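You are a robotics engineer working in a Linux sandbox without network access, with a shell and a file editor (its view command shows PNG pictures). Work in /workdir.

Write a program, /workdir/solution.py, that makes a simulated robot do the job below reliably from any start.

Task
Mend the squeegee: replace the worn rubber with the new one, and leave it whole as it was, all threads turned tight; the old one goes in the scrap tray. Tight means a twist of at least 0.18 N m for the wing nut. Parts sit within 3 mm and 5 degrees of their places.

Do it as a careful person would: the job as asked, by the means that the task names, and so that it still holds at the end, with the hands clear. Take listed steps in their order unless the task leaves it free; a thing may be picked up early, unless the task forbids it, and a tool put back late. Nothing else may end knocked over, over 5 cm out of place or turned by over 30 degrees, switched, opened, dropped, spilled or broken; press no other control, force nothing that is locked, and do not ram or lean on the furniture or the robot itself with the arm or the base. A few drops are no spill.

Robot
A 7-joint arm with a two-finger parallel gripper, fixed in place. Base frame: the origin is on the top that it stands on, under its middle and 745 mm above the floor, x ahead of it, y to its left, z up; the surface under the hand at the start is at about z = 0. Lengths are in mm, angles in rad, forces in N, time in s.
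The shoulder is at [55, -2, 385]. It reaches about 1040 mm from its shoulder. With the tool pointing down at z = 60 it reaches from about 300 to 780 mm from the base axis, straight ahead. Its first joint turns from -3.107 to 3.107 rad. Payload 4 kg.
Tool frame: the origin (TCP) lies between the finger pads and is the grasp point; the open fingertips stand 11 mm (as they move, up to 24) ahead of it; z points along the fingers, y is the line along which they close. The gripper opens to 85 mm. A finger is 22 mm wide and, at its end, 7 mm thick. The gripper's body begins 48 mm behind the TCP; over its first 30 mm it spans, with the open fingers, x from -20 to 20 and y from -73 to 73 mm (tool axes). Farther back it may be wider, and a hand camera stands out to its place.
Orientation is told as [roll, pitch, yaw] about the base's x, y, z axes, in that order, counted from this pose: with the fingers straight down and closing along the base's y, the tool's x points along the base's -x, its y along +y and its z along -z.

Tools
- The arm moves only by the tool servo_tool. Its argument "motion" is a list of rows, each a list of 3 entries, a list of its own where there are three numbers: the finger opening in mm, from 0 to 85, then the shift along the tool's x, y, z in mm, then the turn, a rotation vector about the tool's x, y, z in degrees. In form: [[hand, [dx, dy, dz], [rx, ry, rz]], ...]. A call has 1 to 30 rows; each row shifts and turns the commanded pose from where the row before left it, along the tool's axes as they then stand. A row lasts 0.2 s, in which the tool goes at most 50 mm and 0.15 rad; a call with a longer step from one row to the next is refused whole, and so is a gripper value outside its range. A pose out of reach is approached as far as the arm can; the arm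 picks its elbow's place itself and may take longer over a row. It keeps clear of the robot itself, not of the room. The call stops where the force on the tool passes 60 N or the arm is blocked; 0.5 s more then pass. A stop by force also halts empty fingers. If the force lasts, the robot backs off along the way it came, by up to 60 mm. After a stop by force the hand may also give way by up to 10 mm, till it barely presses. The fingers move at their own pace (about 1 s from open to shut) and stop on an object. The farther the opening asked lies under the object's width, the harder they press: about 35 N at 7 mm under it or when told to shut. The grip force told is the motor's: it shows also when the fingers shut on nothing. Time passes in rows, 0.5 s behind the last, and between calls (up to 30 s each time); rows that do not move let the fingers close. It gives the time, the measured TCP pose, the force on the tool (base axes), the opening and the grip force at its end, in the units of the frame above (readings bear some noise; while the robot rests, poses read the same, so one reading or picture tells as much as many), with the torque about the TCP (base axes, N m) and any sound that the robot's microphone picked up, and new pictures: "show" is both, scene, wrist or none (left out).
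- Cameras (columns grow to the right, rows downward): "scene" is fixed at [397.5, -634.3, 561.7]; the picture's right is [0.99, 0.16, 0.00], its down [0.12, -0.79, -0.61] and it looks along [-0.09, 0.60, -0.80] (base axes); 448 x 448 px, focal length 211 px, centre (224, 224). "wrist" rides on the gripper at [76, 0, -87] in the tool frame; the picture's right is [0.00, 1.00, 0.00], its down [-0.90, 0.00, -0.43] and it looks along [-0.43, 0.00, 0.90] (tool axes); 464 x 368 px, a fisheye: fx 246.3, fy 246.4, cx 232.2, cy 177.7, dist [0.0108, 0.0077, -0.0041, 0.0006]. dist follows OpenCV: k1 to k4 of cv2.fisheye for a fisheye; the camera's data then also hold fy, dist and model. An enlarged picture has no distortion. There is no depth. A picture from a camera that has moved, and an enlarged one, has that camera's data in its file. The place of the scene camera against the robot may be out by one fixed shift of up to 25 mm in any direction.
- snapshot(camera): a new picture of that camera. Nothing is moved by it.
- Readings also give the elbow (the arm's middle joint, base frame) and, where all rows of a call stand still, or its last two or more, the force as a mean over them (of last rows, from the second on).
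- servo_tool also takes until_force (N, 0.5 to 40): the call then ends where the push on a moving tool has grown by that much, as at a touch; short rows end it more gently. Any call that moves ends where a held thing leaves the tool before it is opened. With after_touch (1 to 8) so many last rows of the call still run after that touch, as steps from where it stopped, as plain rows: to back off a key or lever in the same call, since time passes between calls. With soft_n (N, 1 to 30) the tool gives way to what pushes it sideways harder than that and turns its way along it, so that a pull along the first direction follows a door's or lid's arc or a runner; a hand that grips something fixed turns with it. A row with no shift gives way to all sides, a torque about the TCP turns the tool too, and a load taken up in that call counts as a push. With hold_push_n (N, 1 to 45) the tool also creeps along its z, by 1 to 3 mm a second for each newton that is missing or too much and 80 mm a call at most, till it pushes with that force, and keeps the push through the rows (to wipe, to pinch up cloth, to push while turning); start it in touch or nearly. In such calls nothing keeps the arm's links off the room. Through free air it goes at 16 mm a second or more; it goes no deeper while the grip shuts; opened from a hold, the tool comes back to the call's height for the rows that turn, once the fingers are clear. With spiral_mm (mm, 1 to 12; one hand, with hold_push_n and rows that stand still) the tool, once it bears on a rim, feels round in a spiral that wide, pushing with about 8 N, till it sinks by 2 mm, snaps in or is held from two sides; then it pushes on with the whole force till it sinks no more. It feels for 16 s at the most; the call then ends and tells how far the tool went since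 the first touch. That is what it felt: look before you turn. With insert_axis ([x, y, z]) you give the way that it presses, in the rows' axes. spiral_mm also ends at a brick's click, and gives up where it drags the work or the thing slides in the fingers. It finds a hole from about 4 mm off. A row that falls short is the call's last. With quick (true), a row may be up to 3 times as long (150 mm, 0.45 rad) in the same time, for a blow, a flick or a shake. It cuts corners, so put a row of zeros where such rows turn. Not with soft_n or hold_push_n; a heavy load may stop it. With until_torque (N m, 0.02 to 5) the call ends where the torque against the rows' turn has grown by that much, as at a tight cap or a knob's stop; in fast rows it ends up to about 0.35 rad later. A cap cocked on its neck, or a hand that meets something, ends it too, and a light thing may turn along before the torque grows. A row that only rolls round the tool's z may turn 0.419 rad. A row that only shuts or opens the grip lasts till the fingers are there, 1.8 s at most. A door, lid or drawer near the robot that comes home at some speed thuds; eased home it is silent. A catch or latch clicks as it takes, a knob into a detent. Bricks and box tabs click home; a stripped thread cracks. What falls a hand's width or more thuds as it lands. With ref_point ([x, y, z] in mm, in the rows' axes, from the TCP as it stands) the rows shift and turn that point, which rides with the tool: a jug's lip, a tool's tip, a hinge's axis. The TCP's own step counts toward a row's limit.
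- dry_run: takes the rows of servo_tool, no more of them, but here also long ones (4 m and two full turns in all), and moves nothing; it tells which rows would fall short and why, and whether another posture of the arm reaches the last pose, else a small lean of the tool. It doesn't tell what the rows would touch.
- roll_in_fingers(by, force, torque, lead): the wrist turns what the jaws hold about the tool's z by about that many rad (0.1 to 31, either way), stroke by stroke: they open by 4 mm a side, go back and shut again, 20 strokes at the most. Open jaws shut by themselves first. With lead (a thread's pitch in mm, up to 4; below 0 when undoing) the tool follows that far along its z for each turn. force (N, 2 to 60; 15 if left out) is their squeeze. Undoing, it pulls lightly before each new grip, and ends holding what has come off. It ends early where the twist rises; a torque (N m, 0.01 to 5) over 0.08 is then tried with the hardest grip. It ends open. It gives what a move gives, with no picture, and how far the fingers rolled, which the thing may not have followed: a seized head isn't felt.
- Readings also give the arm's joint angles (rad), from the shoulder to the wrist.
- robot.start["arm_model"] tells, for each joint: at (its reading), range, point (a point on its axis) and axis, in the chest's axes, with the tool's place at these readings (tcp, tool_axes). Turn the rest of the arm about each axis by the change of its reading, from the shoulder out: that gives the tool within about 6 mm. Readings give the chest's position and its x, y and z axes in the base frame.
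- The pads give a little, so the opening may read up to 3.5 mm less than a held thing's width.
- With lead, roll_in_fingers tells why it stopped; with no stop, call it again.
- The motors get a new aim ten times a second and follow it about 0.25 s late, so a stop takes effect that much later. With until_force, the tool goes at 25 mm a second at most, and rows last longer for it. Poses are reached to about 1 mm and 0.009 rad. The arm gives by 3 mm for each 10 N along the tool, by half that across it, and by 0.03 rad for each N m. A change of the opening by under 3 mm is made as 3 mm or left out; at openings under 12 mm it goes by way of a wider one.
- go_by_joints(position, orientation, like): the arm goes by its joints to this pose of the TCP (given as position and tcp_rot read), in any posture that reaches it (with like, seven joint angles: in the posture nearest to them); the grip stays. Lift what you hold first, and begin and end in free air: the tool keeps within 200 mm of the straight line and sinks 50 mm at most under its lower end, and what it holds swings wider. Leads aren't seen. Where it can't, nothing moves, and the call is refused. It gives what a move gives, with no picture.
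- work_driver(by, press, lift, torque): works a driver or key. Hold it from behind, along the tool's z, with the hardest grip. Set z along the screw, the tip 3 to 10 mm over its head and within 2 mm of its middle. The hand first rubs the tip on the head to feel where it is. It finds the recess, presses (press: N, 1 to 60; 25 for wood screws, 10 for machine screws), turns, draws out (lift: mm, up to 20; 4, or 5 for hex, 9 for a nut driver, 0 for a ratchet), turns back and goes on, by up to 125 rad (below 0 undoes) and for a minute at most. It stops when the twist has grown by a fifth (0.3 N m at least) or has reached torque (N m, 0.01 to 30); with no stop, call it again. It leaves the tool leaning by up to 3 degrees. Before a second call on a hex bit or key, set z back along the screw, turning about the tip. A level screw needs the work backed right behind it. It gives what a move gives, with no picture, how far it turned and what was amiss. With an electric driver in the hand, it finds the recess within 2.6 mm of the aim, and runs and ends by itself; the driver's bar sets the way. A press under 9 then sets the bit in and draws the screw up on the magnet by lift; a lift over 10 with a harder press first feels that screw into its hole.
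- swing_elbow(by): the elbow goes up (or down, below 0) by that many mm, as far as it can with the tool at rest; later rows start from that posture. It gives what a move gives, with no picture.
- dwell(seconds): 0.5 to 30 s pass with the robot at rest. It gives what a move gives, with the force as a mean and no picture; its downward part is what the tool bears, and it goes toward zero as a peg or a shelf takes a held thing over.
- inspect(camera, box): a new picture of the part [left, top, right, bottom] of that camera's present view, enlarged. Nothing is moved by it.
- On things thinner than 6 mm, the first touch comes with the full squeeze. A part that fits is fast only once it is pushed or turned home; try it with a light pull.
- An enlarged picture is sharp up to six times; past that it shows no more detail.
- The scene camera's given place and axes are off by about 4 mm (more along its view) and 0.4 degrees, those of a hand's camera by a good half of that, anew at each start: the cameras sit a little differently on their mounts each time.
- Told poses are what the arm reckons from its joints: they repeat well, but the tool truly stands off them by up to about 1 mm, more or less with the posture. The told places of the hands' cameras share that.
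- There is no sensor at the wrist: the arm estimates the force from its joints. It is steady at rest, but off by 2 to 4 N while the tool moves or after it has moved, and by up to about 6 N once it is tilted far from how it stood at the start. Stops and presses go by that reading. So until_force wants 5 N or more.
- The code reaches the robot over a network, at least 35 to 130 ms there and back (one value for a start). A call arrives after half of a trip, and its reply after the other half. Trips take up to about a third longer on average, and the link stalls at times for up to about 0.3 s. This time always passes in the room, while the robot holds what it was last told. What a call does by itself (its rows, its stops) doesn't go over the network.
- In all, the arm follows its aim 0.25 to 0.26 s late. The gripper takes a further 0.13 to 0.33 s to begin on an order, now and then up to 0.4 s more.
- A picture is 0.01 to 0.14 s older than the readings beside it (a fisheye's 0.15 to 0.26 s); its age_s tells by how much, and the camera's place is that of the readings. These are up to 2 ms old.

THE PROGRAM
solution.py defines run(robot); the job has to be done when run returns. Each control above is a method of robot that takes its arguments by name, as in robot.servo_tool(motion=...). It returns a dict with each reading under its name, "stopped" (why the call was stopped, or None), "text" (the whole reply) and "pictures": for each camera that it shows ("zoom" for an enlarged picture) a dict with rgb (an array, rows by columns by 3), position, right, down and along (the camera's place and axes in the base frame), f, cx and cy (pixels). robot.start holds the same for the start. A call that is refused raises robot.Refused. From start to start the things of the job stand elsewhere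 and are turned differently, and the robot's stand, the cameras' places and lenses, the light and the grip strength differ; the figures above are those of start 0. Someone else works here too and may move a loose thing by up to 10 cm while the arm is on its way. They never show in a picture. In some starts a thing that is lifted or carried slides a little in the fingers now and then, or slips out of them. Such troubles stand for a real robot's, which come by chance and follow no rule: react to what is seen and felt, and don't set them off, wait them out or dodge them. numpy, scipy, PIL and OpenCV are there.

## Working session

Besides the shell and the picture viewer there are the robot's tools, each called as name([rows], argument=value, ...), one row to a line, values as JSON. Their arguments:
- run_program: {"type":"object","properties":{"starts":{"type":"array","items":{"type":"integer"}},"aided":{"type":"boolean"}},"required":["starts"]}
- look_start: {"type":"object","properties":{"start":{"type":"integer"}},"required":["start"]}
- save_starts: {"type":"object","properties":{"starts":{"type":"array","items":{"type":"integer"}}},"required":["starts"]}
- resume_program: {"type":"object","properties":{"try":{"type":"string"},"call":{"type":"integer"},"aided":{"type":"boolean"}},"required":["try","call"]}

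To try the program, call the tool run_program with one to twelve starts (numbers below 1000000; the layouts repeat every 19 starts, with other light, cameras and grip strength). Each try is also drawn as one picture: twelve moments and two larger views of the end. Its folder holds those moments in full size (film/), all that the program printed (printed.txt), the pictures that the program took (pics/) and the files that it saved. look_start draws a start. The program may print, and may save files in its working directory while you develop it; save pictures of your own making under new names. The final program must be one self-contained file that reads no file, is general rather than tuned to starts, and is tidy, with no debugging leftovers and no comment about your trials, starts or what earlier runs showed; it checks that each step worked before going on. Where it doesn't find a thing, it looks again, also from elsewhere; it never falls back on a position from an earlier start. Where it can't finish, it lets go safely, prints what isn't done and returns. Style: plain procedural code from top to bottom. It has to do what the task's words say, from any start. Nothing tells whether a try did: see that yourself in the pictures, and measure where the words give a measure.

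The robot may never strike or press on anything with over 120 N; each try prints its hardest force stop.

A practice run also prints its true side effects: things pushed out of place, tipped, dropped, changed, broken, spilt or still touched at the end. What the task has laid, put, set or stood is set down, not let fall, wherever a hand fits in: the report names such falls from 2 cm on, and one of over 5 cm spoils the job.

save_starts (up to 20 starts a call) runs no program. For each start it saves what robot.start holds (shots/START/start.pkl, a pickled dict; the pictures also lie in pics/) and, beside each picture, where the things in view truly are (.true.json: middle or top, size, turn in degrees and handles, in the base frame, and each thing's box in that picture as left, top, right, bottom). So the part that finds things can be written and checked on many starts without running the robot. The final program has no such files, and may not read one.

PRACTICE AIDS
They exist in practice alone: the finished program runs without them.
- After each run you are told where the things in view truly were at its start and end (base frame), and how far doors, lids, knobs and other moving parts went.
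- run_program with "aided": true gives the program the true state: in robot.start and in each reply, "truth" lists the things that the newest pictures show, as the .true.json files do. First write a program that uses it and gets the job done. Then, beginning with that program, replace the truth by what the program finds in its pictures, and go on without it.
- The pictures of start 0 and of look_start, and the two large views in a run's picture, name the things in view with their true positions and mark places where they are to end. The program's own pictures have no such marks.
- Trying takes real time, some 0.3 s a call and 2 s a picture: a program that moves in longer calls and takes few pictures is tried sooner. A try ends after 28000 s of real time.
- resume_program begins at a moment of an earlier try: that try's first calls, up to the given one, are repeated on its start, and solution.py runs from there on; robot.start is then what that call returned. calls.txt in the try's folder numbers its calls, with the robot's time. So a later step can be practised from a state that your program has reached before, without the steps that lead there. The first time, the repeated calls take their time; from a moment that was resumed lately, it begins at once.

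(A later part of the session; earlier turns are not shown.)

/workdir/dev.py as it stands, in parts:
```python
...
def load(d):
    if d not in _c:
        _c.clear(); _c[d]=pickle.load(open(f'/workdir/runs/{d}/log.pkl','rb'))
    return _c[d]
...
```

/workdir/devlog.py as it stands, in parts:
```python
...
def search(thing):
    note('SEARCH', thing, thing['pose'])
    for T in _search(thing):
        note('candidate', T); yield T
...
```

View /workdir/tmp/a.png

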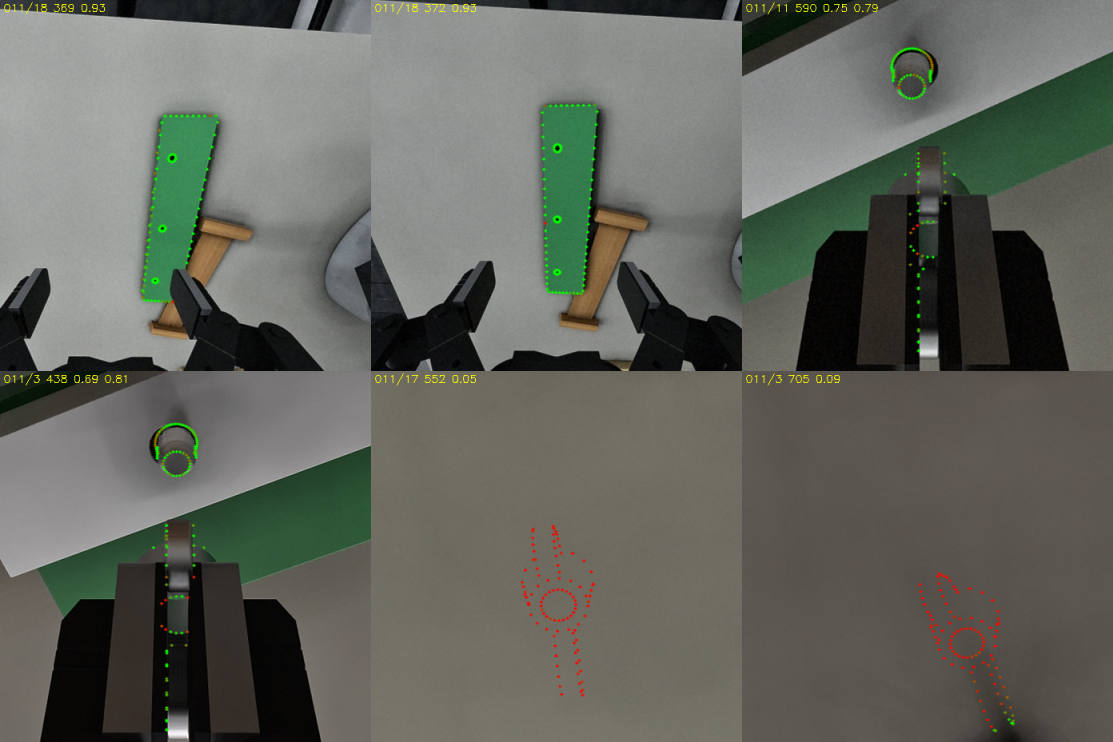

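```bash
cd /workdir && cat > t15.py <<'EOF'
import pickle,glob,sys,numpy as np
for f in sorted(glob.glob('runs/%s_start*/log.pkl'%sys.argv[1])):
    L=pickle.load(open(f,'rb'))
    for k,(n,kw,r) in enumerate(L):
        if n=='servo_tool' and r['stopped'] and 'torque grew' in r['stopped']:
            s='%s %d z%.0f pre %.2f | stop %.2f |'%(f[14:16],k,r['position'][2],L[k-1][2]['wrist_torque'][2],r['wrist_torque'][2]); j=k+1
            while len(L[j][1].get('motion',[]))==1 and L[j][1]['motion'][0][0]==0:
                s+=' %.2f'%L[j][2]['wrist_torque'][2]+('(w%.1f)'%L[j][2]['grip_width'] if L[j][2]['grip_width']>4 else ''); j+=1
            if L[j][1]['motion'][0][0]>0: s+=' | open %.2f  grip %.0f'%(L[j][2]['wrist_torque'][2],r['grasp_force'])
            print(s)
EOF
python3 t15.py 011
```

```text
0/ 480 z80 pre 0.24 | stop -0.31 | 0.11 0.40 0.49 0.48 0.49 | open -0.02  grip 31
0/ 488 z82 pre 0.34 | stop 0.32 | 0.70 | open 0.17  grip 32
0/ 550 z81 pre 0.04 | stop -0.14 | 0.44 | open 0.03  grip 30
0/ 612 z81 pre 0.08 | stop -0.11 | 0.39 0.41 | open 0.00  grip 31
1/ 523 z81 pre 0.05 | stop -0.40 | 0.21 0.19 0.25 0.40 | open 0.05  grip 28
1/ 585 z83 pre -0.13 | stop 0.03 | 0.20 | open 0.08  grip 28
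1/ 647 z82 pre -0.12 | stop -0.09 | 0.29 | open -0.04  grip 28
10 473 z82 pre 0.09 | stop -0.24 | 0.24(w4.1) 0.38(w4.1) 0.40(w4.1) 0.53(w4.1) | open -0.06  grip 33
10 538 z81 pre 0.04 | stop 0.05 | 0.27 0.42(w4.1) | open 0.04  grip 33
10 574 z86 pre -0.14 | stop 0.05 | 0.12 0.08 -0.08 -0.01 0.00
10 601 z82 pre -0.06 | stop 0.22 | 0.11 0.02 0.09 0.06 0.06 | open 0.01  grip 32
10 612 z81 pre 0.03 | stop -0.01 | 0.43(w4.1) | open -0.04  grip 34
11 463 z84 pre -0.17 | stop -0.14 | -0.14 -0.13 -0.07 -0.11 -0.07
11 475 z84 pre -0.36 | stop -0.10 | -0.08 -0.19 -0.09 -0.07 -0.04
11 487 z82 pre -0.22 | stop 0.01 | 0.11 | open 0.09  grip 34
11 519 z86 pre -0.16 | stop 0.09 | 0.05 -0.05 0.00 0.10 0.10 | open -0.01  grip 34
11 545 z82 pre -0.20 | stop 0.13 | 0.09 0.03 -0.04 -0.02 0.03
11 560 z81 pre -0.28 | stop 0.04 | 0.00 -0.02 0.00 -0.04 -0.03
11 566 z81 pre -0.03 | stop -0.37 | 0.30 | open -0.09  grip 34
11 628 z81 pre -0.05 | stop -0.40 | 0.10 0.12 0.14 0.13 0.21 | open 0.02  grip 33
11 636 z82 pre 0.58 | stop 0.77 | 0.79(w6.1) 0.72(w6.8) 0.69(w7.2) 0.74(w7.6) 0.83(w8.3)
11 642 z82 pre 0.83 | stop 0.81 | | open 0.00  grip 37
11 762 z86 pre -0.30 | stop -0.34 | -0.29 -0.33 -0.23 -0.14 -0.09
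11 774 z84 pre -0.18 | stop 0.00 | -0.02 -0.01 -0.03 0.04 0.01
11 795 z82 pre -0.09 | stop -0.26 | 0.17 0.25 | open -0.11  grip 34
17 474 z82 pre 0.02 | stop 0.05 | 0.34(w4.1) 0.44(w4.1) | open 0.08  grip 23
17 537 z81 pre 0.02 | stop -0.18 | 0.37(w4.1) | open 0.05  grip 23
17 678 z81 pre 0.05 | stop -0.14 | 0.32(w4.1) 0.46(w4.1) | open 0.12  grip 23
18 542 z81 pre -0.15 | stop -0.27 | -0.01 0.17 0.21 | open 0.00  grip 27
18 606 z82 pre -0.12 | stop -0.18 | 0.11 0.19 0.17 0.22 | open -0.08  grip 26
18 671 z82 pre 0.04 | stop -0.20 | 0.21 0.24 0.33 0.30 0.46 | open -0.06  grip 26
2/ 534 z81 pre -0.06 | stop -0.21 | 0.19 0.06 0.24 0.22 0.26 | open -0.04  grip 31
2/ 542 z81 pre 0.26 | stop 0.01 | 0.52 0.55(w4.4) 0.73(w5.2) | open 0.02  grip 31
2/ 591 z85 pre -0.29 | stop -0.11 | -0.06 0.02 -0.07 -0.21 -0.05
2/ 615 z81 pre 0.21 | stop -0.42 | 0.04 0.45 0.47 0.41 0.73(w4.7) | open 0.06  grip 31
2/ 684 z82 pre -0.12 | stop -0.20 | 0.33 | open 0.04  grip 31
3/ 476 z81 pre 0.10 | stop -0.12 | 0.27 0.24 0.36 0.27 0.36 | open 0.02  grip 29
3/ 484 z81 pre 0.34 | stop 0.18 | 0.53 0.52 0.49 0.54(w4.4) 0.53(w4.4)
3/ 490 z81 pre 0.53 | stop 0.77 | | open 0.04  grip 32
3/ 625 z81 pre 0.07 | stop -0.09 | 0.41 | open 0.08  grip 29
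3/ 690 z81 pre 0.21 | stop 0.33 | 0.70(w4.4) | open -0.01  grip 29
3/ 761 z82 pre -0.04 | stop -0.05 | 0.35 | open 0.11  grip 29
4/ 473 z82 pre -0.10 | stop -0.04 | 0.18 0.01 0.12 0.07 0.13 | open 0.17  grip 37
4/ 481 z82 pre 0.00 | stop -0.26 | 0.33 | open 0.12  grip 37
4/ 525 z85 pre -0.15 | stop -0.15 | 0.14 0.07 -0.01 -0.03 0.15
4/ 549 z81 pre -0.02 | stop -0.03 | 0.31 | open 0.11  grip 37
4/ 581 z87 pre -0.21 | stop 0.14 | 0.14 | open 0.12  grip 37
4/ 684 z82 pre -0.21 | stop -0.18 | 0.02 0.13 | open 0.12  grip 37
5/ 475 z81 pre -0.05 | stop -0.28 | 0.01 0.24 0.38 | open -0.05  grip 35
5/ 542 z81 pre 0.26 | stop -0.02 | 0.28 0.66 | open 0.01  grip 35
5/ 605 z81 pre -0.08 | stop -0.23 | 0.19 0.28 | open -0.05  grip 35
6/ 487 z81 pre -0.11 | stop -0.14 | 0.12 0.22 | open 0.04  grip 23
6/ 550 z82 pre 0.00 | stop 0.03 | 0.38 | open -0.06  grip 23
6/ 612 z81 pre -0.04 | stop -0.11 | 0.30 | open -0.01  grip 23
8/ 450 z87 pre -0.16 | stop -0.03 | -0.02 0.09 0.08 0.08 0.02
8/ 486 z81 pre -0.04 | stop -0.10 | 0.28 0.21 0.32 | open -0.04  grip 36
8/ 550 z81 pre -0.09 | stop -0.02 | 0.24 | open -0.03  grip 35
```

```bash
cd /workdir && cat > t16.py <<'EOF'
import re,glob,sys,numpy as np
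for f in sorted(glob.glob('runs/%s_start*/notes.txt'%sys.argv[1])):
    T=open(f).read().split('\n'); out=[]
    for i,l in enumerate(T):
        m=re.search(r'set_on_stud a wing nut = \[(.*?)\]',l)
        if m:
            g=np.array(eval(m[1])); ss=[x for x in T[i-6:i] if 'sight_stud' in x][-1]; lw=[x for x in T[i-3:i] if ' lower ' in x][-1]
            ps=[eval(re.search(r' p (\[.*?\])',x)[1]) for x in T[i+1:i+14] if ' stroke ' in x]
            q=re.search(r'= \((\S+) <.*?> (\S+) <(\S+) (\S+)',ss)
            out.append('q%s/%s S(%s,%s) inhand%s h%s d%s'%(q[1],q[2],q[3],q[4],re.search(r'in hand (\[.*?\])',ss)[1],re.search(r'> = (\S+)',lw)[1],np.round(np.mean(ps[2:] or ps,0)[:2]-g[:2],1)))
    print(f[14:16],'\n   '.join(out))
    print('    studs:',[re.search(r'> = (\S+)',l)[1] for i,l in enumerate(T) if ' lower ' in l and 'check_hold' in T[i-1]+T[i-2] and abs(float(re.search(r'<\S+ (\S+)',l)[1]))<15 and abs(float(re.search(r'<(\S+)',l)[1]))<100])
EOF
python3 t16.py 011
```

```text
0/ q0.66/0.85 S(-75.1,0.3) inhand[0.5, 0.51] h-0.5 d[-2.3 -1.3]
   q0.72/0.8 S(-0.6,-0.2) inhand[-0.85, 0.85] h-0.5 d[-0.6 -0.3]
   q0.71/0.74 S(73.2,-1.2) inhand[-0.52, 0.63] h-0.5 d[-0.1 -0.3]
    studs: ['0.64', '0.85']
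1/ q0.76/0.72 S(-76.0,0.0) inhand[-0.24, 0.14] h-0.5 d[-0.7  1.2]
   q0.72/0.7 S(-1.3,0.2) inhand[1.22, 0.17] h-0.5 d[ 0.2 -0.2]
   q0.72/0.74 S(73.6,0.1) inhand[-0.54, 0.34] h-0.5 d[-0.3  1.1]
    studs: ['-0.65', '0.56', '0.28', '0.19']
10 q0.74/0.66 S(-75.3,-0.3) inhand[-0.34, -0.52] h-0.5 d[-0.5  0.8]
   q0.75/0.81 S(0.2,0.0) inhand[0.35, -0.44] h-1.0 d[-0.2 -0.2]
   q0.74/0.77 S(74.8,-0.8) inhand[0.12, -0.32] h-0.8 d[-0.  0.]
    studs: ['0.8', '0.78']
11 q0.68/0.73 S(-75.2,0.2) inhand[-0.04, 0.66] h-0.4 d[ 0.1 -0.7]
   q0.81/0.72 S(-0.8,0.6) inhand[0.28, 0.91] h-0.4 d[ 1.5 -0.7]
   q0.75/0.79 S(73.6,0.2) inhand[0.47, 1.14] h-0.4 d[ 2.3 -1.1]
   q0.74/0.78 S(74.1,0.0) inhand[0.31, 0.81] h-0.6 d[ 1.2 -0.6]
    studs: ['0.74', '0.39']
17 q0.69/0.79 S(-75.3,-0.0) inhand[-0.09, -0.65] h-0.5 d[-1.  -0.5]
   q0.7/0.76 S(-0.4,0.3) inhand[0.69, -0.75] h-0.9 d[-1.3 -1.6]
   q0.68/0.77 S(74.7,0.9) inhand[-0.71, -0.7] h-0.4 d[-0.9 -1.1]
    studs: ['0.25', '0.58']
18 q0.74/0.85 S(-74.9,0.1) inhand[-0.54, 0.54] h-0.6 d[-0.4  0.4]
   q0.77/0.85 S(0.1,0.3) inhand[0.69, 0.74] h-0.3 d[-0.4 -0.4]
   q0.76/0.83 S(74.8,0.7) inhand[0.45, 0.68] h-0.7 d[-0.2 -0.1]
    studs: ['27.16', '27.97', '0.53', '0.68']
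2/ q0.72/0.8 S(-75.6,0.6) inhand[1.15, 0.89] h-0.5 d[-0.1  0.1]
   q0.73/0.79 S(-1.3,0.5) inhand[0.62, 0.99] h-0.6 d[-0.2 -0.2]
   q0.61/0.73 S(73.7,0.1) inhand[0.22, 1.36] h-0.3 d[-0.1  0.1]
    studs: ['28.29', '0.22', '0.35']
3/ q0.69/0.81 S(-74.9,-0.8) inhand[0.63, 0.52] h-0.9 d[-0.6 -0.1]
   q0.75/0.81 S(-74.5,0.4) inhand[0.09, 0.52] h-0.8 d[-1.2 -1. ]
   q0.78/0.75 S(-0.1,0.1) inhand[-0.63, 0.21] h-0.6 d[-0.7  0. ]
   q0.8/0.72 S(74.3,-1.4) inhand[-0.54, 0.5] h-0.6 d[-0.1  1.1]
    studs: ['0.07', '0.47']
4/ q0.67/0.8 S(-75.6,-0.2) inhand[0.57, 0.69] h-0.6 d[-0.1 -0.4]
   q0.67/0.83 S(-1.5,0.2) inhand[0.76, 0.76] h-0.5 d[ 0.7 -1.5]
   q0.68/0.83 S(73.2,-0.9) inhand[0.1, 0.89] h-0.69 d[1.2 0.2]
   q0.66/0.84 S(74.5,0.2) inhand[0.27, 0.93] h-0.7 d[-0.2 -1.2]
    studs: ['-0.43', '2.78']
5/ q0.77/0.75 S(-74.4,0.4) inhand[0.05, -0.43] h-0.4 d[0.1 0.2]
   q0.77/0.79 S(0.5,0.7) inhand[0.07, -0.41] h-0.5 d[ 0.  -0.4]
   q0.81/0.79 S(75.8,-0.4) inhand[-0.37, -0.46] h-0.4 d[-0.2  0.2]
    studs: ['0.48', '0.6']
6/ q0.66/0.83 S(-74.7,0.3) inhand[0.02, 0.3] h-0.5 d[ 0.8 -1.2]
   q0.73/0.85 S(-0.1,-0.5) inhand[-0.15, 0.02] h-0.4 d[ 0.8 -1.2]
   q0.72/0.86 S(74.8,-0.9) inhand[0.03, -0.06] h-0.4 d[ 0.8 -0.9]
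    studs: ['0.08', '0.79']
8/ q0.65/0.81 S(-74.6,-0.0) inhand[-0.58, 0.23] h-0.6 d[ 0.9 -0.4]
   q0.61/0.75 S(0.3,-0.1) inhand[-1.13, 0.04] h2.2 d[0.1 0.1]
    studs: ['-0.22', '1.01']
```

```bash
cd /workdir && ls && wc -l p1.py p2.py p3.py devlog.py && cat mk.sh && cat trial.py && cat p1.py
```

```text
__pycache__
aided.py
dev.py
devlog.py
ev.py
ev.sh
geo.py
hist.py
lib0.py
mk.sh
mont.py
motion.py
nt.sh
old
p1.py
p2.py
p3.py
pics
pk.py
runs
shots
show.py
solution.py
start0
t1.py
t10.py
t11.py
t12.py
t13.py
t14.py
t15.py
t16.py
t2.py
t3.py
t4.py
t5.py
t6.py
t7.py
t8.py
t9.py
tmp
trial.py
x1.py
  187 p1.py
  381 p2.py
  637 p3.py
  105 devlog.py
 1310 total
cat p1.py p2.py p3.py devlog.py > solution.py && python3 -m py_compile solution.py
if _START == 6:
    _stroke, _n = stroke, [0]
    def stroke(grip_point, way, *a, **k):
        out = _stroke(grip_point, way, *a, **k); _n[0] += 1
        if _n[0] in (10, 22, 36): note('TRY ENGAGED'); comes_off()
        return out
"""Mends the squeegee: takes off the wing nuts, the clamp bar and the worn rubber, and builds it up with the new rubber."""
import itertools
import math

import cv2
import numpy as np
from scipy.optimize import least_squares
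from scipy.spatial import ConvexHull
from scipy.spatial.transform import Rotation

UP = np.array([0.0, 0.0, 1.0])
FINGERS_DOWN = np.diag([-1.0, 1.0, -1.0])
STILL = [0.0, 0.0, 0.0]
arm = {}


def first(items):
    return items[0]


def wrap(angle):
    return (angle + math.pi) % (2 * math.pi) - math.pi


def rot(vector):
    return Rotation.from_rotvec(vector).as_matrix()


def rotvec(R):
    return Rotation.from_matrix(R).as_rotvec()


def pose(p, R):
    T = np.eye(4)
    T[:3, :3], T[:3, 3] = R, p
    return T


def shift(x, y, z):
    return pose([x, y, z], np.eye(3))


def turn(x, y, z):
    return pose(STILL, rot([x, y, z]))


def twist(x):
    return pose(x[:3], rot(x[3:]))


def untwist(T):
    return np.r_[T[:3, 3], rotvec(T[:3, :3])]


def flat(p, yaw):
    return pose(p, rot(yaw * UP))


def upright(p, yaw):
    """Tool pose with the fingers straight down."""
    return pose(p, rot(yaw * UP) @ FINGERS_DOWN)


def raised(T, dz):
    return shift(0, 0, dz) @ T


def apply(T, points):
    return np.asarray(points, float) @ T[:3, :3].T + T[:3, 3]


def yaw_of(T):
    return math.atan2(T[1, 0], T[0, 0])


def tilt_of(T):
    return math.acos(np.clip(T[2, 2], -1, 1))


def near(A, B, distance, angle):
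    return np.linalg.norm(A[:3, 3] - B[:3, 3]) < distance and np.linalg.norm(rotvec(A[:3, :3].T @ B[:3, :3])) < angle


def here():
    reply = arm["reply"]
    return pose(reply["position"], Rotation.from_euler("xyz", reply["tcp_rot"]).as_matrix() @ FINGERS_DOWN)


def tip_length(opening):
    """How far the fingertips stand ahead of the TCP."""
    return float(np.interp(opening, [0, 24, 35, 50, 60, 72, 85], [24.0, 24.0, 23.0, 20.9, 18.9, 15.5, 10.8]))


def lean_and_yaw(T):
    axis = np.cross(-UP, T[:3, 2])
    lean = axis / max(np.linalg.norm(axis), 1e-9) * math.acos(np.clip(-T[2, 2], -1, 1))
    return lean, yaw_of(rot(-lean) @ T[:3, :3] @ FINGERS_DOWN)


def wrist_centre(T):
    return T[:3, 3] - arm["hand_length"] * T[:3, 2] - arm["shoulder"]


def bearing(T):
    return math.atan2(*wrist_centre(T)[1::-1])


def wrist_roll(T):
    """About the angle that the last joint has at this pose."""
    return wrap(lean_and_yaw(T)[1] - bearing(T) - math.pi)


def present_roll():
    joint = arm["reply"]["joint angles"][6]
    return joint + wrap(wrist_roll(here()) - joint)


def begin(robot):
    start = robot.start
    model = start["arm_model"]
    arm.update(robot=robot, reply=start, hand=min(start["grip_width"], 85.0), load=None)
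    arm["shoulder"] = np.array([*model["point"][0][:2], model["point"][1][2]]) + start["chest position"]
    arm["hand_length"] = float(np.linalg.norm(np.subtract(model["point"][5], model["tcp"])))


def run_rows(rows, **options):
    """Runs any number of rows; gives the reason of a stop, or None."""
    for i in range(0, len(rows), 30):
        arm["reply"] = arm["robot"].servo_tool(motion=rows[i:i + 30], show="none", **options)
        arm["hand"] = rows[i:i + 30][-1][0]
        if arm["reply"]["stopped"]:
            return arm["reply"]["stopped"]
    return None


def rows_through(poses, hand):
    """Rows count from the measured pose, which takes out the arm's present error."""
    rows, last = [], here()
    for T in poses:
        step = np.linalg.inv(last) @ T
        along, about = np.round(step[:3, 3], 1), np.round(np.degrees(rotvec(step[:3, :3])), 1)
        rows.append([float(hand), along.tolist(), about.tolist()])
        last = last @ pose(along, rot(np.radians(about)))
    return rows


def line(A, B, step):
    about = rotvec(A[:3, :3].T @ B[:3, :3])
    n = max(1, math.ceil(max(np.linalg.norm(B[:3, 3] - A[:3, 3]) / step, np.linalg.norm(about) / 0.14)))
    return [pose(A[:3, 3] + (B[:3, 3] - A[:3, 3]) * k / n, A[:3, :3] @ rot(about * k / n)) for k in range(1, n + 1)]


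def move(T, step=30.0, **options):
    return run_rows(rows_through(line(here(), T, step), arm["hand"]), **options)


def grip(hand):
    run_rows([[float(hand), STILL, STILL]])
    return arm["reply"]["grip_width"]


def roll_rows(angle, rise, hand, pace=0.4):
    """Rows that turn the hand about its own axis, counter-clockwise from above, and draw it back by rise."""
    n = max(1, math.ceil(abs(angle) / pace))
    turns = np.diff(np.round(np.linspace(0, -math.degrees(angle), n + 1), 1))
    shifts = np.diff(np.round(np.linspace(0, -rise, n + 1), 1))
    return [[float(hand), [0.0, 0.0, round(float(s), 1)], [0.0, 0.0, round(float(t), 1)]] for s, t in zip(shifts, turns)]


def route(A, B, step, bulge):
    """Poses from A to B that go round the arm's base, wider by bulge, and keep the last joint within its range."""
    (lean_a, yaw_a), (lean_b, _) = lean_and_yaw(A), lean_and_yaw(B)
    roll_a, roll_b = present_roll(), wrist_roll(B)
    if abs(roll_b) > 2.95 and abs(roll_b - roll_a) > math.pi:
        roll_b -= math.copysign(2 * math.pi, roll_b)
    spin = wrap(bearing(B) - bearing(A)) + roll_b - roll_a
    a, b, centre = A[:3, 3], B[:3, 3], arm["shoulder"][:2]
    n = max(1, math.ceil(max((1.2 * np.linalg.norm(b - a) + 2 * bulge) / step, (abs(spin) + np.linalg.norm(lean_b - lean_a)) / 0.135)))
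    nearest = min(300.0, np.linalg.norm(a[:2] - centre), np.linalg.norm(b[:2] - centre))
    poses = []
    for part in np.arange(1, n + 1) / n:
        p = a + (b - a) * part
        radius = max(np.linalg.norm(p[:2] - centre), 1.0)
        p[:2] = centre + (p[:2] - centre) * (max(radius, nearest) + bulge * min(1.0, 4 * part, 4 * (1 - part))) / radius
        goal = pose(p, rot(lean_a + (lean_b - lean_a) * part) @ upright(STILL, yaw_a + spin * part)[:3, :3])
        poses += line(poses[-1] if poses else A, goal, 1.1 * step)
    return poses
```

```bash
cd /workdir && cat p2.py
```

```text
# Shapes. A shape has edge samples (point, direction, radius if it is the outline of something round, group),
# colour samples (point, colour) and convex solids (planes) that hide what lies behind them.

def shape(groups=(), faces=(), solids=()):
    edges = [np.c_[e[:, :7], np.full(len(e), k)] for k, group in enumerate(groups) for e in group]
    return {"edges": np.vstack([np.zeros((0, 8)), *edges]), "faces": np.vstack([np.zeros((0, 4)), *faces]), "solids": list(solids)}


def placed(part, T):
    edges, faces, back = part["edges"], part["faces"], np.linalg.inv(T)
    return {"edges": np.c_[apply(T, edges[:, :3]), edges[:, 3:6] @ T[:3, :3].T, edges[:, 6:]],
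            "faces": np.c_[apply(T, faces[:, :3]), faces[:, 3]], "solids": [planes @ back for planes in part["solids"]]}


def joined(*parts):
    groups = [[p["edges"][p["edges"][:, 7] == k]] for p in parts for k in np.unique(p["edges"][:, 7])]
    return shape(groups, [p["faces"] for p in parts], [s for p in parts for s in p["solids"]])


def solid(points):
    return np.unique(np.round(ConvexHull(points).equations, 6), axis=0)


def block(xs, ys, zs):
    return solid([[x, y, z] for x in xs for y in ys for z in zs])


def straight(a, b, n, radius=0.0):
    a, b = np.array(a, float), np.array(b, float)
    part = (np.arange(n)[:, None] + 0.5) / n
    return np.c_[a + (b - a) * part, np.tile((b - a) / np.linalg.norm(b - a), (n, 1)), radius * np.ones(n)]


def ring(centre, radius, n):
    a = (np.arange(n) + 0.5) * 2 * math.pi / n
    return np.c_[centre + radius * np.c_[np.cos(a), np.sin(a), 0 * a], -np.sin(a), np.cos(a), 0 * a, 0 * a]


def round_outline(a, b, n, radius):
    return np.vstack([straight(a, b, n, radius), straight(a, b, n, -radius)])


def patch(xs, ys, z, colour):
    return np.array([[x, y, z, colour] for x in xs for y in ys], float)


def slab_shape(name, ys, thickness, bore, lanes, colour):
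    """A strip with three holes; its origin is under the middle hole."""
    sides = [straight([-110, y, z], [110, y, z], 22 if z else 11) for y in ys for z in (0, thickness)]
    ends = [straight([x, ys[0], z], [x, ys[1], z], 10 if z else 4) for x in (-110, 110) for z in (0, thickness)]
    holes = [ring([x, 0, thickness], bore, 12) for x in STUDS]
    brim = block((-110.8, 110.8), (ys[0] - 0.8, ys[1] + 0.8), (thickness - 1.2, thickness - 0.6))
    stances = [shift(0, 0, z) for z in (0, 20, 42)] + [shift(0, 0, 25) @ turn(a, b, 0) for a, b in ((0.4, 0), (-0.4, 0), (0, 0.3), (0, -0.3))]
    part = shape([sides, ends, holes], [patch((-100, -55, -20, 20, 55, 100), lanes, thickness, colour)],
                 [block((-110, 110), ys, (0, thickness)), brim])
    return dict(part, name=name, width=ys[1] - ys[0], middle=(ys[0] + ys[1]) / 2, span=110, cell=2.5, distance=115, sure=0.55,
                freedom=[6, 6, 12, 0.25, 0.12, 0.05], stances=stances, levels=(0.0, TRAY_FLOOR, PLATE, BAR_SEAT))


def hub_shape():
    """The round part of a wing nut; its origin is the middle of its underside."""
    top, foot = ring([0, 0, HUB], 5.45, 16), ring(STILL, 6.9, 16)
    return shape([[ring([0, 0, HUB], 3.2, 24), ring(STILL, 3.2, 24)], [top, foot, round_outline(STILL, [0, 0, HUB], 4, np.linspace(6.7, 5.6, 4))]],
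                 [], [solid(np.vstack([top, foot])[:, :3])])


def nut_shape():
    wings = []
    for side in (-1, 1):
        rims = [np.array([[side * x, y, z] for x, z in WING]) for y in (-1.8, 1.8)]
        edges = [straight(a, b, math.ceil(np.linalg.norm(b - a) / 2.5)) for rim in rims for a, b in zip(rim, rim[1:])]
        wings.append(shape([edges], [], [solid(np.vstack(rims))]))
    stances = [shift(0, 0, z) @ T for z in (0, 28, 48) for T in (np.eye(4), shift(0, 0, 7) @ turn(1.71, 0, 0))]
    return dict(joined(hub_shape(), *wings), name="a wing nut", span=17, cell=0.7, distance=76, sure=0.5,
                freedom=[3, 3, 3, 0.12, 0.12, 0.12], stances=stances, levels=(0.0, NUT_SEAT))


def stud_shape():
    """A stud where it comes through the bar; its origin is level with the bar's top."""
    tip = ring([0, 0, STUD_TOP - NUT_SEAT], 2.05, 24)
    return shape([[ring(STILL, 3.35, 64)], [tip, round_outline([0, 0, 1], [0, 0, 6], 6, 3.0)]], [],
                 [solid(np.vstack([ring(STILL, 2.9, 12), ring([0, 0, 6.5], 2.9, 12), tip])[:, :3])])


def body_shape():
    """The squeegee without rubber, bar and nuts; its origin is on the table under the middle stud."""
    plate = [straight([-110, -14, PLATE], [110, -14, PLATE], 30)] + [straight([x, -14, PLATE], [x, 28, PLATE], 12) for x in (-110, 110)]
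    studs = [e for x in STUDS for e in (ring([x, 0, STUD_TOP], 2.05, 12), round_outline([x, 0, 26], [x, 0, STUD_TOP - 2], 10, 3.0))]
    solids = [block((-110, 110), (-14, 85), (16, PLATE)), block((-110, 110), (30, 85), (PLATE, 52))]
    solids += [solid(np.vstack([ring([x, 0, z], 2.9, 8) for z in (PLATE, STUD_TOP)])[:, :3]) for x in STUDS]
    return shape([plate, studs], [patch(np.linspace(-95, 95, 8), (42, 57, 72), 52, ORANGE)], solids)


def tray_shape():
    sides = [straight([-125, y, 25], [125, y, 25], 20) for y in (-55, 55)]
    ends = [straight([x, -45, 25], [x, 45, 25], 10) for x in (-135, 135)]
    faces = [patch(np.linspace(-120, 120, 7), (-47, 47), 22, RED), patch((-127, 127), (-25, 0, 25), 22, RED)]
    return dict(shape([sides, ends], faces), name="the scrap tray", span=135, cell=4.0, distance=200, sure=0.4,
                freedom=[8, 8, 0, 0, 0, 0.06], stances=[np.eye(4)], levels=(0.0,))


def whole_shape():
    """The squeegee as it looks from afar."""
    sides = [straight([-105, y, z], [105, y, z], 20) for y, z in ((-12, NUT_SEAT), (12, NUT_SEAT), (-36, BAR_SEAT))]
    ends = [straight([x, a, z], [x, b, z], 6) for x in (-110, 110) for a, b, z in ((-12, 12, NUT_SEAT), (-36, -14, BAR_SEAT))]
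    faces = [patch(np.linspace(-95, 95, 8), (45, 70), 52, ORANGE), patch((-103, -45, -30, 30, 45, 103), (-5, 5), NUT_SEAT, GREY)]
    return dict(shape([sides, ends], faces), span=110, cell=3.0)


def hand_corners(opening):
    """Corners of the pads, the links and the gripper's body, in the tool frame."""
    tip, gap = tip_length(opening), opening / 2
    pad = [(11, gap, tip), (11, gap + 7, tip), (11, gap, tip - 38), (11, gap + 7, tip - 38)]
    link = [(8, gap + 4, tip - 12), (8, gap + 13, tip - 18), (16, gap + 4, tip - 45), (16, gap + 18, tip - 40), (20, 10, -60), (20, 50 + 0.27 * opening, -55)]
    pieces = [[[x * s, y * side, z] for x, y, z in piece for s in (-1, 1)] for piece in (pad, link) for side in (-1, 1)]
    return pieces + [[[x, y, z] for x in (-20, 20) for y in (-45, 45) for z in (-80, -48)]]


def hand_outline(opening):
    """The outermost points of the fingertips, the gripper, the wrist and the camera, in the tool frame."""
    tip, gap = tip_length(opening), opening / 2
    rims = [(11, gap, tip), (11, gap + 7, tip), (11, gap + 7, tip - 12), (20, 50 + 0.27 * opening, -48), (40, 40, -130), (40, 40, -240)]
    camera = [[x, y, z] for x in (60, 105) for y in (-45, 45) for z in (-75, -120)]
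    return np.array([[x * s, y * side, z] for x, y, z in rims for s in (-1, 0, 1) for side in (-1, 1)] + camera)


GREY, GREEN, ORANGE, RED = range(4)
STUDS = (-75.0, 0.0, 75.0)
TRAY_FLOOR, PLATE, BAR_SEAT, NUT_SEAT, STUD_TOP, HUB = 4.0, 24.0, 33.0, 45.0, 52.8, 9.6
WING = ((6.4, 2.2), (11.7, 4.4), (16.8, 11.9), (16.2, 16.5), (14.5, 18.4), (11.0, 18.5), (9.5, 17.0), (5.3, 9.4))
BAR = slab_shape("the clamp bar", (-12, 12), 12, 3.4, (-6, 6), GREY)
NEW_RUBBER = slab_shape("the new rubber", (-36, 14), 9, 3.5, (-28, -11, 8), GREEN)
OLD_RUBBER = slab_shape("the worn rubber", (-36, 14), 9, 3.5, (-11, 8), ORANGE)
NUT = nut_shape()
STUD = stud_shape()
BODY = body_shape()
WHOLE = whole_shape()
TRAY = tray_shape()


# Seeing.

eyes = {}


def set_up_cameras(pictures):
    """Notes where the cameras are, and their colour cast, as most of the room is grey."""
    for camera, picture in pictures.items():
        rgb = picture["rgb"].reshape(-1, 3).astype(np.float32) + 1
        rgb = rgb[rgb.mean(1) > np.median(rgb.mean(1))]
        eyes[camera] = {"gains": np.median(rgb.mean(1, keepdims=True) / rgb, axis=0), "error": np.eye(4)}
        eyes[camera]["wide"] = make_view(picture, camera)
    eyes["wrist"]["in tool"] = np.linalg.inv(here()) @ eyes["wrist"]["wide"]["told"]


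def make_view(picture, camera):
    axes = Rotation.from_matrix(np.c_[picture["right"], picture["down"], picture["along"]]).as_matrix()
    return {"rgb": cv2.GaussianBlur(picture["rgb"].astype(np.float32) * eyes[camera]["gains"], (0, 0), 0.9),
            "camera": camera, "told": pose(picture["position"], axes), "f": picture["f"],
            "middle": np.array([picture["cx"], picture["cy"]]) - 0.5, "fisheye": picture.get("model") == "fisheye",
            "hidden": [solid(apply(here(), piece)) for piece in hand_corners(arm["reply"]["grip_width"])]}


def wide_view(camera):
    arm["reply"] = arm["robot"].dwell(seconds=0.5)
    return make_view(arm["robot"].snapshot(camera=camera)["pictures"][camera], camera)


def look(points, camera="wrist"):
    """An enlarged view that holds the points."""
    arm["reply"] = arm["robot"].dwell(seconds=0.5)
    wide = eyes[camera]["wide"]
    pixels = project(dict(wide, told=here() @ eyes[camera]["in tool"]) if camera == "wrist" else wide, points)
    size = np.array(wide["rgb"].shape[1::-1])
    low = np.clip(pixels.min(0) - 4, 0, size - 40)
    high = np.clip(pixels.max(0) + 4, low + 40, size)
    reply = arm["robot"].inspect(camera=camera, box=[int(edge) for edge in (*low, *high)])
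    return make_view(reply["pictures"]["zoom"], camera)


def around(T, radius):
    return ring(T[:3, 3], radius, 16)[:, :3]


def camera_of(view):
    return view["told"] @ eyes[view["camera"]]["error"]


def project(view, points):
    p = apply(np.linalg.inv(camera_of(view)), points)
    depth = np.maximum(p[..., 2:], 1e-3)
    if view["fisheye"]:
        aside = np.linalg.norm(p[..., :2], axis=-1, keepdims=True) + 1e-9
        depth = aside / np.arctan2(aside, p[..., 2:])
    return view["middle"] + view["f"] * p[..., :2] / depth


def sample(view, points):
    """The colours at a grid of points in space."""
    pixels = np.clip(project(view, points), -9, 9999).astype(np.float32)
    return cv2.remap(view["rgb"], pixels, None, cv2.INTER_LINEAR, borderMode=cv2.BORDER_REPLICATE)


def colour_classes(rgb):
    r, g, b = np.moveaxis(rgb + 4.0, -1, 0)
    grey = np.maximum(np.maximum(r, g), b) < 1.45 * np.minimum(np.minimum(r, g), b)
    green, orange = (g > 1.35 * r) & (g > 1.2 * b), (r > 1.33 * g) & (r > 2.2 * b) & (g > 1.35 * b)
    return np.stack([grey, green, orange, (r > 2.0 * g) & (g < 1.35 * b)]).astype(np.float32)


def unhidden(points, eye, solids):
    clear = np.ones(len(points), bool)
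    for planes in solids:
        rate = (eye - points) @ planes[:, :3].T
        cross = -(points @ planes[:, :3].T + planes[:, 3] + 0.15) / np.where(np.abs(rate) < 1e-9, 1e-9, rate)
        clear &= np.where(rate <= -1e-9, cross, 0.0).max(1, initial=0.0) >= np.where(rate > -1e-9, cross, 1.0).min(1)
    return clear


def in_picture(view, points):
    pixels = project(view, points)
    return np.all((pixels > 3) & (pixels < np.array(view["rgb"].shape[1::-1]) - 4), axis=-1)


def visible(part, T, view, framed=True):
    """The part's samples that the view shows, in the base frame. Edges gain their normal across the line of sight."""
    world, eye = placed(part, T), camera_of(view)[:3, 3]
    edges, faces = world["edges"], world["faces"]
    across = np.cross(edges[:, 3:6], edges[:, :3] - eye) / np.linalg.norm(edges[:, :3] - eye, axis=1, keepdims=True)
    sine = np.linalg.norm(across, axis=1, keepdims=True) + 1e-9
    edges = np.c_[edges[:, :3] + edges[:, 6:7] * across / sine, edges[:, 3:6], across / sine, edges[:, 7]][sine[:, 0] > 0.2]
    points = np.vstack([edges[:, :3], faces[:, :3]])
    keep = unhidden(points, eye, world["solids"] + (view["hidden"] if framed else []))
    if framed:
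        keep &= in_picture(view, points)
    return edges[keep[:len(edges)]], faces[keep[len(edges):]]


def edge_offsets(view, edges, reach):
    """For each edge sample, how far off (mm) the picture's likeliest edge lies, and a weight from 0 to 1."""
    points, along, across = edges[:, :3], edges[:, 3:6], edges[:, 6:9]
    pixel = np.median(np.linalg.norm(points - camera_of(view)[:3, 3], axis=1)) / view["f"]
    reach = max(reach, 1.2 * pixel)
    pixel = max(pixel, reach / 12)
    steps = np.arange(-math.ceil(2.2 * reach / pixel) - 2, math.ceil(2.2 * reach / pixel) + 3) * pixel
    lines = [sample(view, (points + side * pixel * along)[:, None] + steps[:, None] * across[:, None]) for side in (-1.5, 0, 1.5)]
    profile = sum(lines) / 3
    slope = np.linalg.norm(profile[:, 2:] - profile[:, :-2], axis=2) / 2
    sideways = np.linalg.norm(lines[2] - lines[0], axis=2)[:, 1:-1] / 3
    strength = edge_strength(slope, profile[:, 1:-1]) * (slope ** 2 / (slope ** 2 + sideways ** 2 + 1e-6)) ** 2
    before, at, after = slope[:, :-2], slope[:, 1:-1], slope[:, 2:]
    offset = steps[2:-2] + pixel * np.clip((after - before) / np.maximum(4 * at - 2 * before - 2 * after, 1e-6), -0.5, 0.5)
    weight = strength[:, 1:-1] * ((at >= before) & (at > after)) * np.exp(-0.5 * (offset / reach) ** 2)
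    best = np.arange(len(points)), (weight * at ** 0.3).argmax(1)
    return offset[best], weight[best]


def edge_strength(slope, rgb):
    return np.tanh((slope / (rgb.mean(-1) + 40) / 0.03) ** 1.5)


def refine(part, guess, views, freedom, reaches):
    """Fits the part's edges to the views. freedom tells how far (mm, rad; part's axes) the guess may be out."""
    T = guess
    for reach in reaches:
        H = np.diag((np.array(freedom) + 1e-6) ** -2.0)
        pull = -H @ untwist(np.linalg.inv(guess) @ T)
        for view in views:
            edges, _ = visible(part, T, view)
            if len(edges):
                offset, weight = edge_offsets(view, edges, reach)
                normal = edges[:, 6:9] @ T[:3, :3]
                J = np.c_[normal, np.cross(apply(np.linalg.inv(T), edges[:, :3]), normal)]
                H = H + J.T @ (J * weight[:, None]) / (2 * reach) ** 2
                pull = pull + J.T @ (weight * offset) / (2 * reach) ** 2
        T = T @ twist(np.linalg.solve(H, pull))
    return T


def agreement(part, T, views, reach=0.35):
    """How well the views bear out the part at this pose, from 0 to 1. Each group of edges has to be there."""
    weights, groups, colours = [], [], []
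    for view in views:
        edges, faces = visible(part, T, view)
        if len(edges):
            weights += list(edge_offsets(view, edges, reach)[1])
            groups += list(edges[:, 9])
        if len(faces):
            colours += list(colour_classes(sample(view, faces[None, :, :3])[0])[faces[:, 3].astype(int), np.arange(len(faces))])
    weights, groups = np.array(weights), np.array(groups)
    means = [weights[groups == k].mean() + 0.01 for k in set(groups) if np.sum(groups == k) >= 5]
    if not means:
        return 0.0
    return float(np.exp(np.mean(np.log(means))) * min(1.0, len(weights) / 30) * (np.mean(colours) if colours else 1.0))


def plan_maps(view, centre, cells, cell):
    """The view laid on a level plane: twelve maps of edges by direction, then one for each colour."""
    ticks = (np.arange(3 * (2 * cells + 1)) - 3 * cells - 1) * cell / 3
    grid = centre + np.stack(np.broadcast_arrays(ticks[None], ticks[:, None], 0.0), -1)
    rgb, inside, near = cv2.GaussianBlur(sample(view, grid), (0, 0), 0.7), in_picture(view, grid), np.ones((3, 3))
    gx, gy = (cv2.Sobel(rgb, cv2.CV_32F, d, 1 - d, scale=0.125) for d in (1, 0))
    xx, yy, xy = (gx * gx).sum(2), (gy * gy).sum(2), (gx * gy).sum(2)
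    slope, normal = np.sqrt(xx + yy), np.arctan2(2 * xy, xx - yy)
    strength = edge_strength(slope, rgb) * (slope > 0.7 * cv2.dilate(slope, near)) * inside
    edges = np.stack([cv2.dilate(strength * np.maximum(-np.cos(normal - k * math.pi / 6), 0) ** 3, near) for k in range(12)])
    maps = np.concatenate([edges - 0.5 * edges.mean(0), colour_classes(rgb) * inside]).astype(np.float32)
    return np.stack([cv2.GaussianBlur(m, (0, 0), 2.0)[1::3, 1::3] for m in maps])


def sweep(part, guesses, view, reach, cell, count):
    """Slides each guess level by up to reach, and gives the likeliest distinct poses."""
    centre, eye = np.mean([T[:3, 3] for T in guesses], axis=0), camera_of(view)[:3, 3]
    slack = math.ceil(reach / cell)
    size = math.ceil(1.5 * np.linalg.norm(part["edges"][:, :3], axis=1).max() / cell)
    windows = np.lib.stride_tricks.sliding_window_view(plan_maps(view, centre, slack + size, cell), (2 * slack + 1,) * 2, axis=(1, 2))

    def on_plane(points):
        return (eye + (points - eye) * (centre[2] - eye[2]) / (points[:, 2:] - eye[2]) - centre)[:, :2] / cell

    def mean_map(layers, samples):
        x, y = np.clip(np.round(on_plane(samples[:, :3])).astype(int) + size, 0, 2 * size).T
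        return windows[layers.astype(int), y, x].mean(0)

    found = []
    for T in guesses:
        edges, faces = visible(part, T, view, framed=False)
        way = on_plane(edges[:, :3] + edges[:, 3:6]) - on_plane(edges[:, :3])
        layers = np.round(np.arctan2(way[:, 1], way[:, 0]) * 12 / math.pi) % 12
        groups = [edges[:, 9] == k for k in set(edges[:, 9])]
        score = np.exp(np.mean([np.log(np.maximum(mean_map(layers[g], edges[g]), 0) + 0.08) for g in groups], axis=0))
        if len(faces):
            score *= mean_map(12 + faces[:, 3], faces)
        peaks = np.argwhere((score >= cv2.dilate(score, np.ones((3, 3)))) & (score > 0.6 * score.max()))
        for y, x in peaks[np.argsort(-score[tuple(peaks.T)])[:3]]:
            step = (np.array([x, y]) - slack) * cell * (T[2, 3] - eye[2]) / (centre[2] - eye[2])
            found.append((score[y, x], shift(*step, 0) @ T))
    chosen, marks = [], part["edges"][::7, :3]
    for _, T in sorted(found, key=first, reverse=True):
        if len(chosen) < count and all(np.abs(apply(T, marks) - apply(other, marks)).max() > 3.5 * cell for other in chosen):
            chosen.append(T)
    return chosen


def spun(part, T, stances=(np.eye(4),)):
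    """Guesses for a part near T that may be turned any way about the vertical."""
    return [flat(T[:3, 3], a) @ stance for stance in stances for a in np.arange(0, 2 * math.pi, 2.6 * part["cell"] / part["span"])]


def polish(part, T, views, freedom, reach):
    """Fits, and fits again from places near by while that agrees better. Gives the agreement and the pose."""
    def fitted(guess):
        found = refine(part, guess, views, freedom, np.geomspace(reach, 0.3, 7))
        return agreement(part, found, views), found

    best = fitted(T)
    for _ in range(4):
        other = max((fitted(best[1] @ twist(side * step)) for step in np.diag(freedom) if step.any() for side in (-0.5, 0.5)), key=first)
        if other[0] < best[0] + 0.02:
            break
        best = other
    return best


def best_fit(part, guesses, view, reach, cell, freedom, tries=8):
    """Sweeps and fits the likeliest places. Gives the agreement and the pose."""
    fits = [refine(part, T, [view], freedom, np.geomspace(1.3 * cell, 0.4, 7)) for T in sweep(part, guesses, view, reach, cell, tries)]
    fits.sort(key=lambda T: -agreement(part, T, [view], 0.6))
    return max((polish(part, T, [view], freedom, cell) for T in fits[:2]), key=first, default=(0.0, guesses[0]))


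def colour_spots(view, colour):
    """Places within the arm's reach that show a patch of this colour, the clearest first."""
    ticks = np.arange(-900, 901, 6.0)
    grid = np.stack(np.broadcast_arrays(ticks[None], ticks[:, None], 25.0), -1)
    mask = colour_classes(sample(view, grid))[colour] * in_picture(view, grid).astype(np.float32)
    score = cv2.GaussianBlur(mask, (0, 0), 8) - cv2.GaussianBlur(mask, (0, 0), 32)
    peaks = (score >= cv2.dilate(score, np.ones((25, 25)))) & (score > 0.06) & (np.linalg.norm(grid, axis=2) < 950)
    return [shift(x, y, 0) for x, y, _ in grid[peaks][np.argsort(-score[peaks])]]
```

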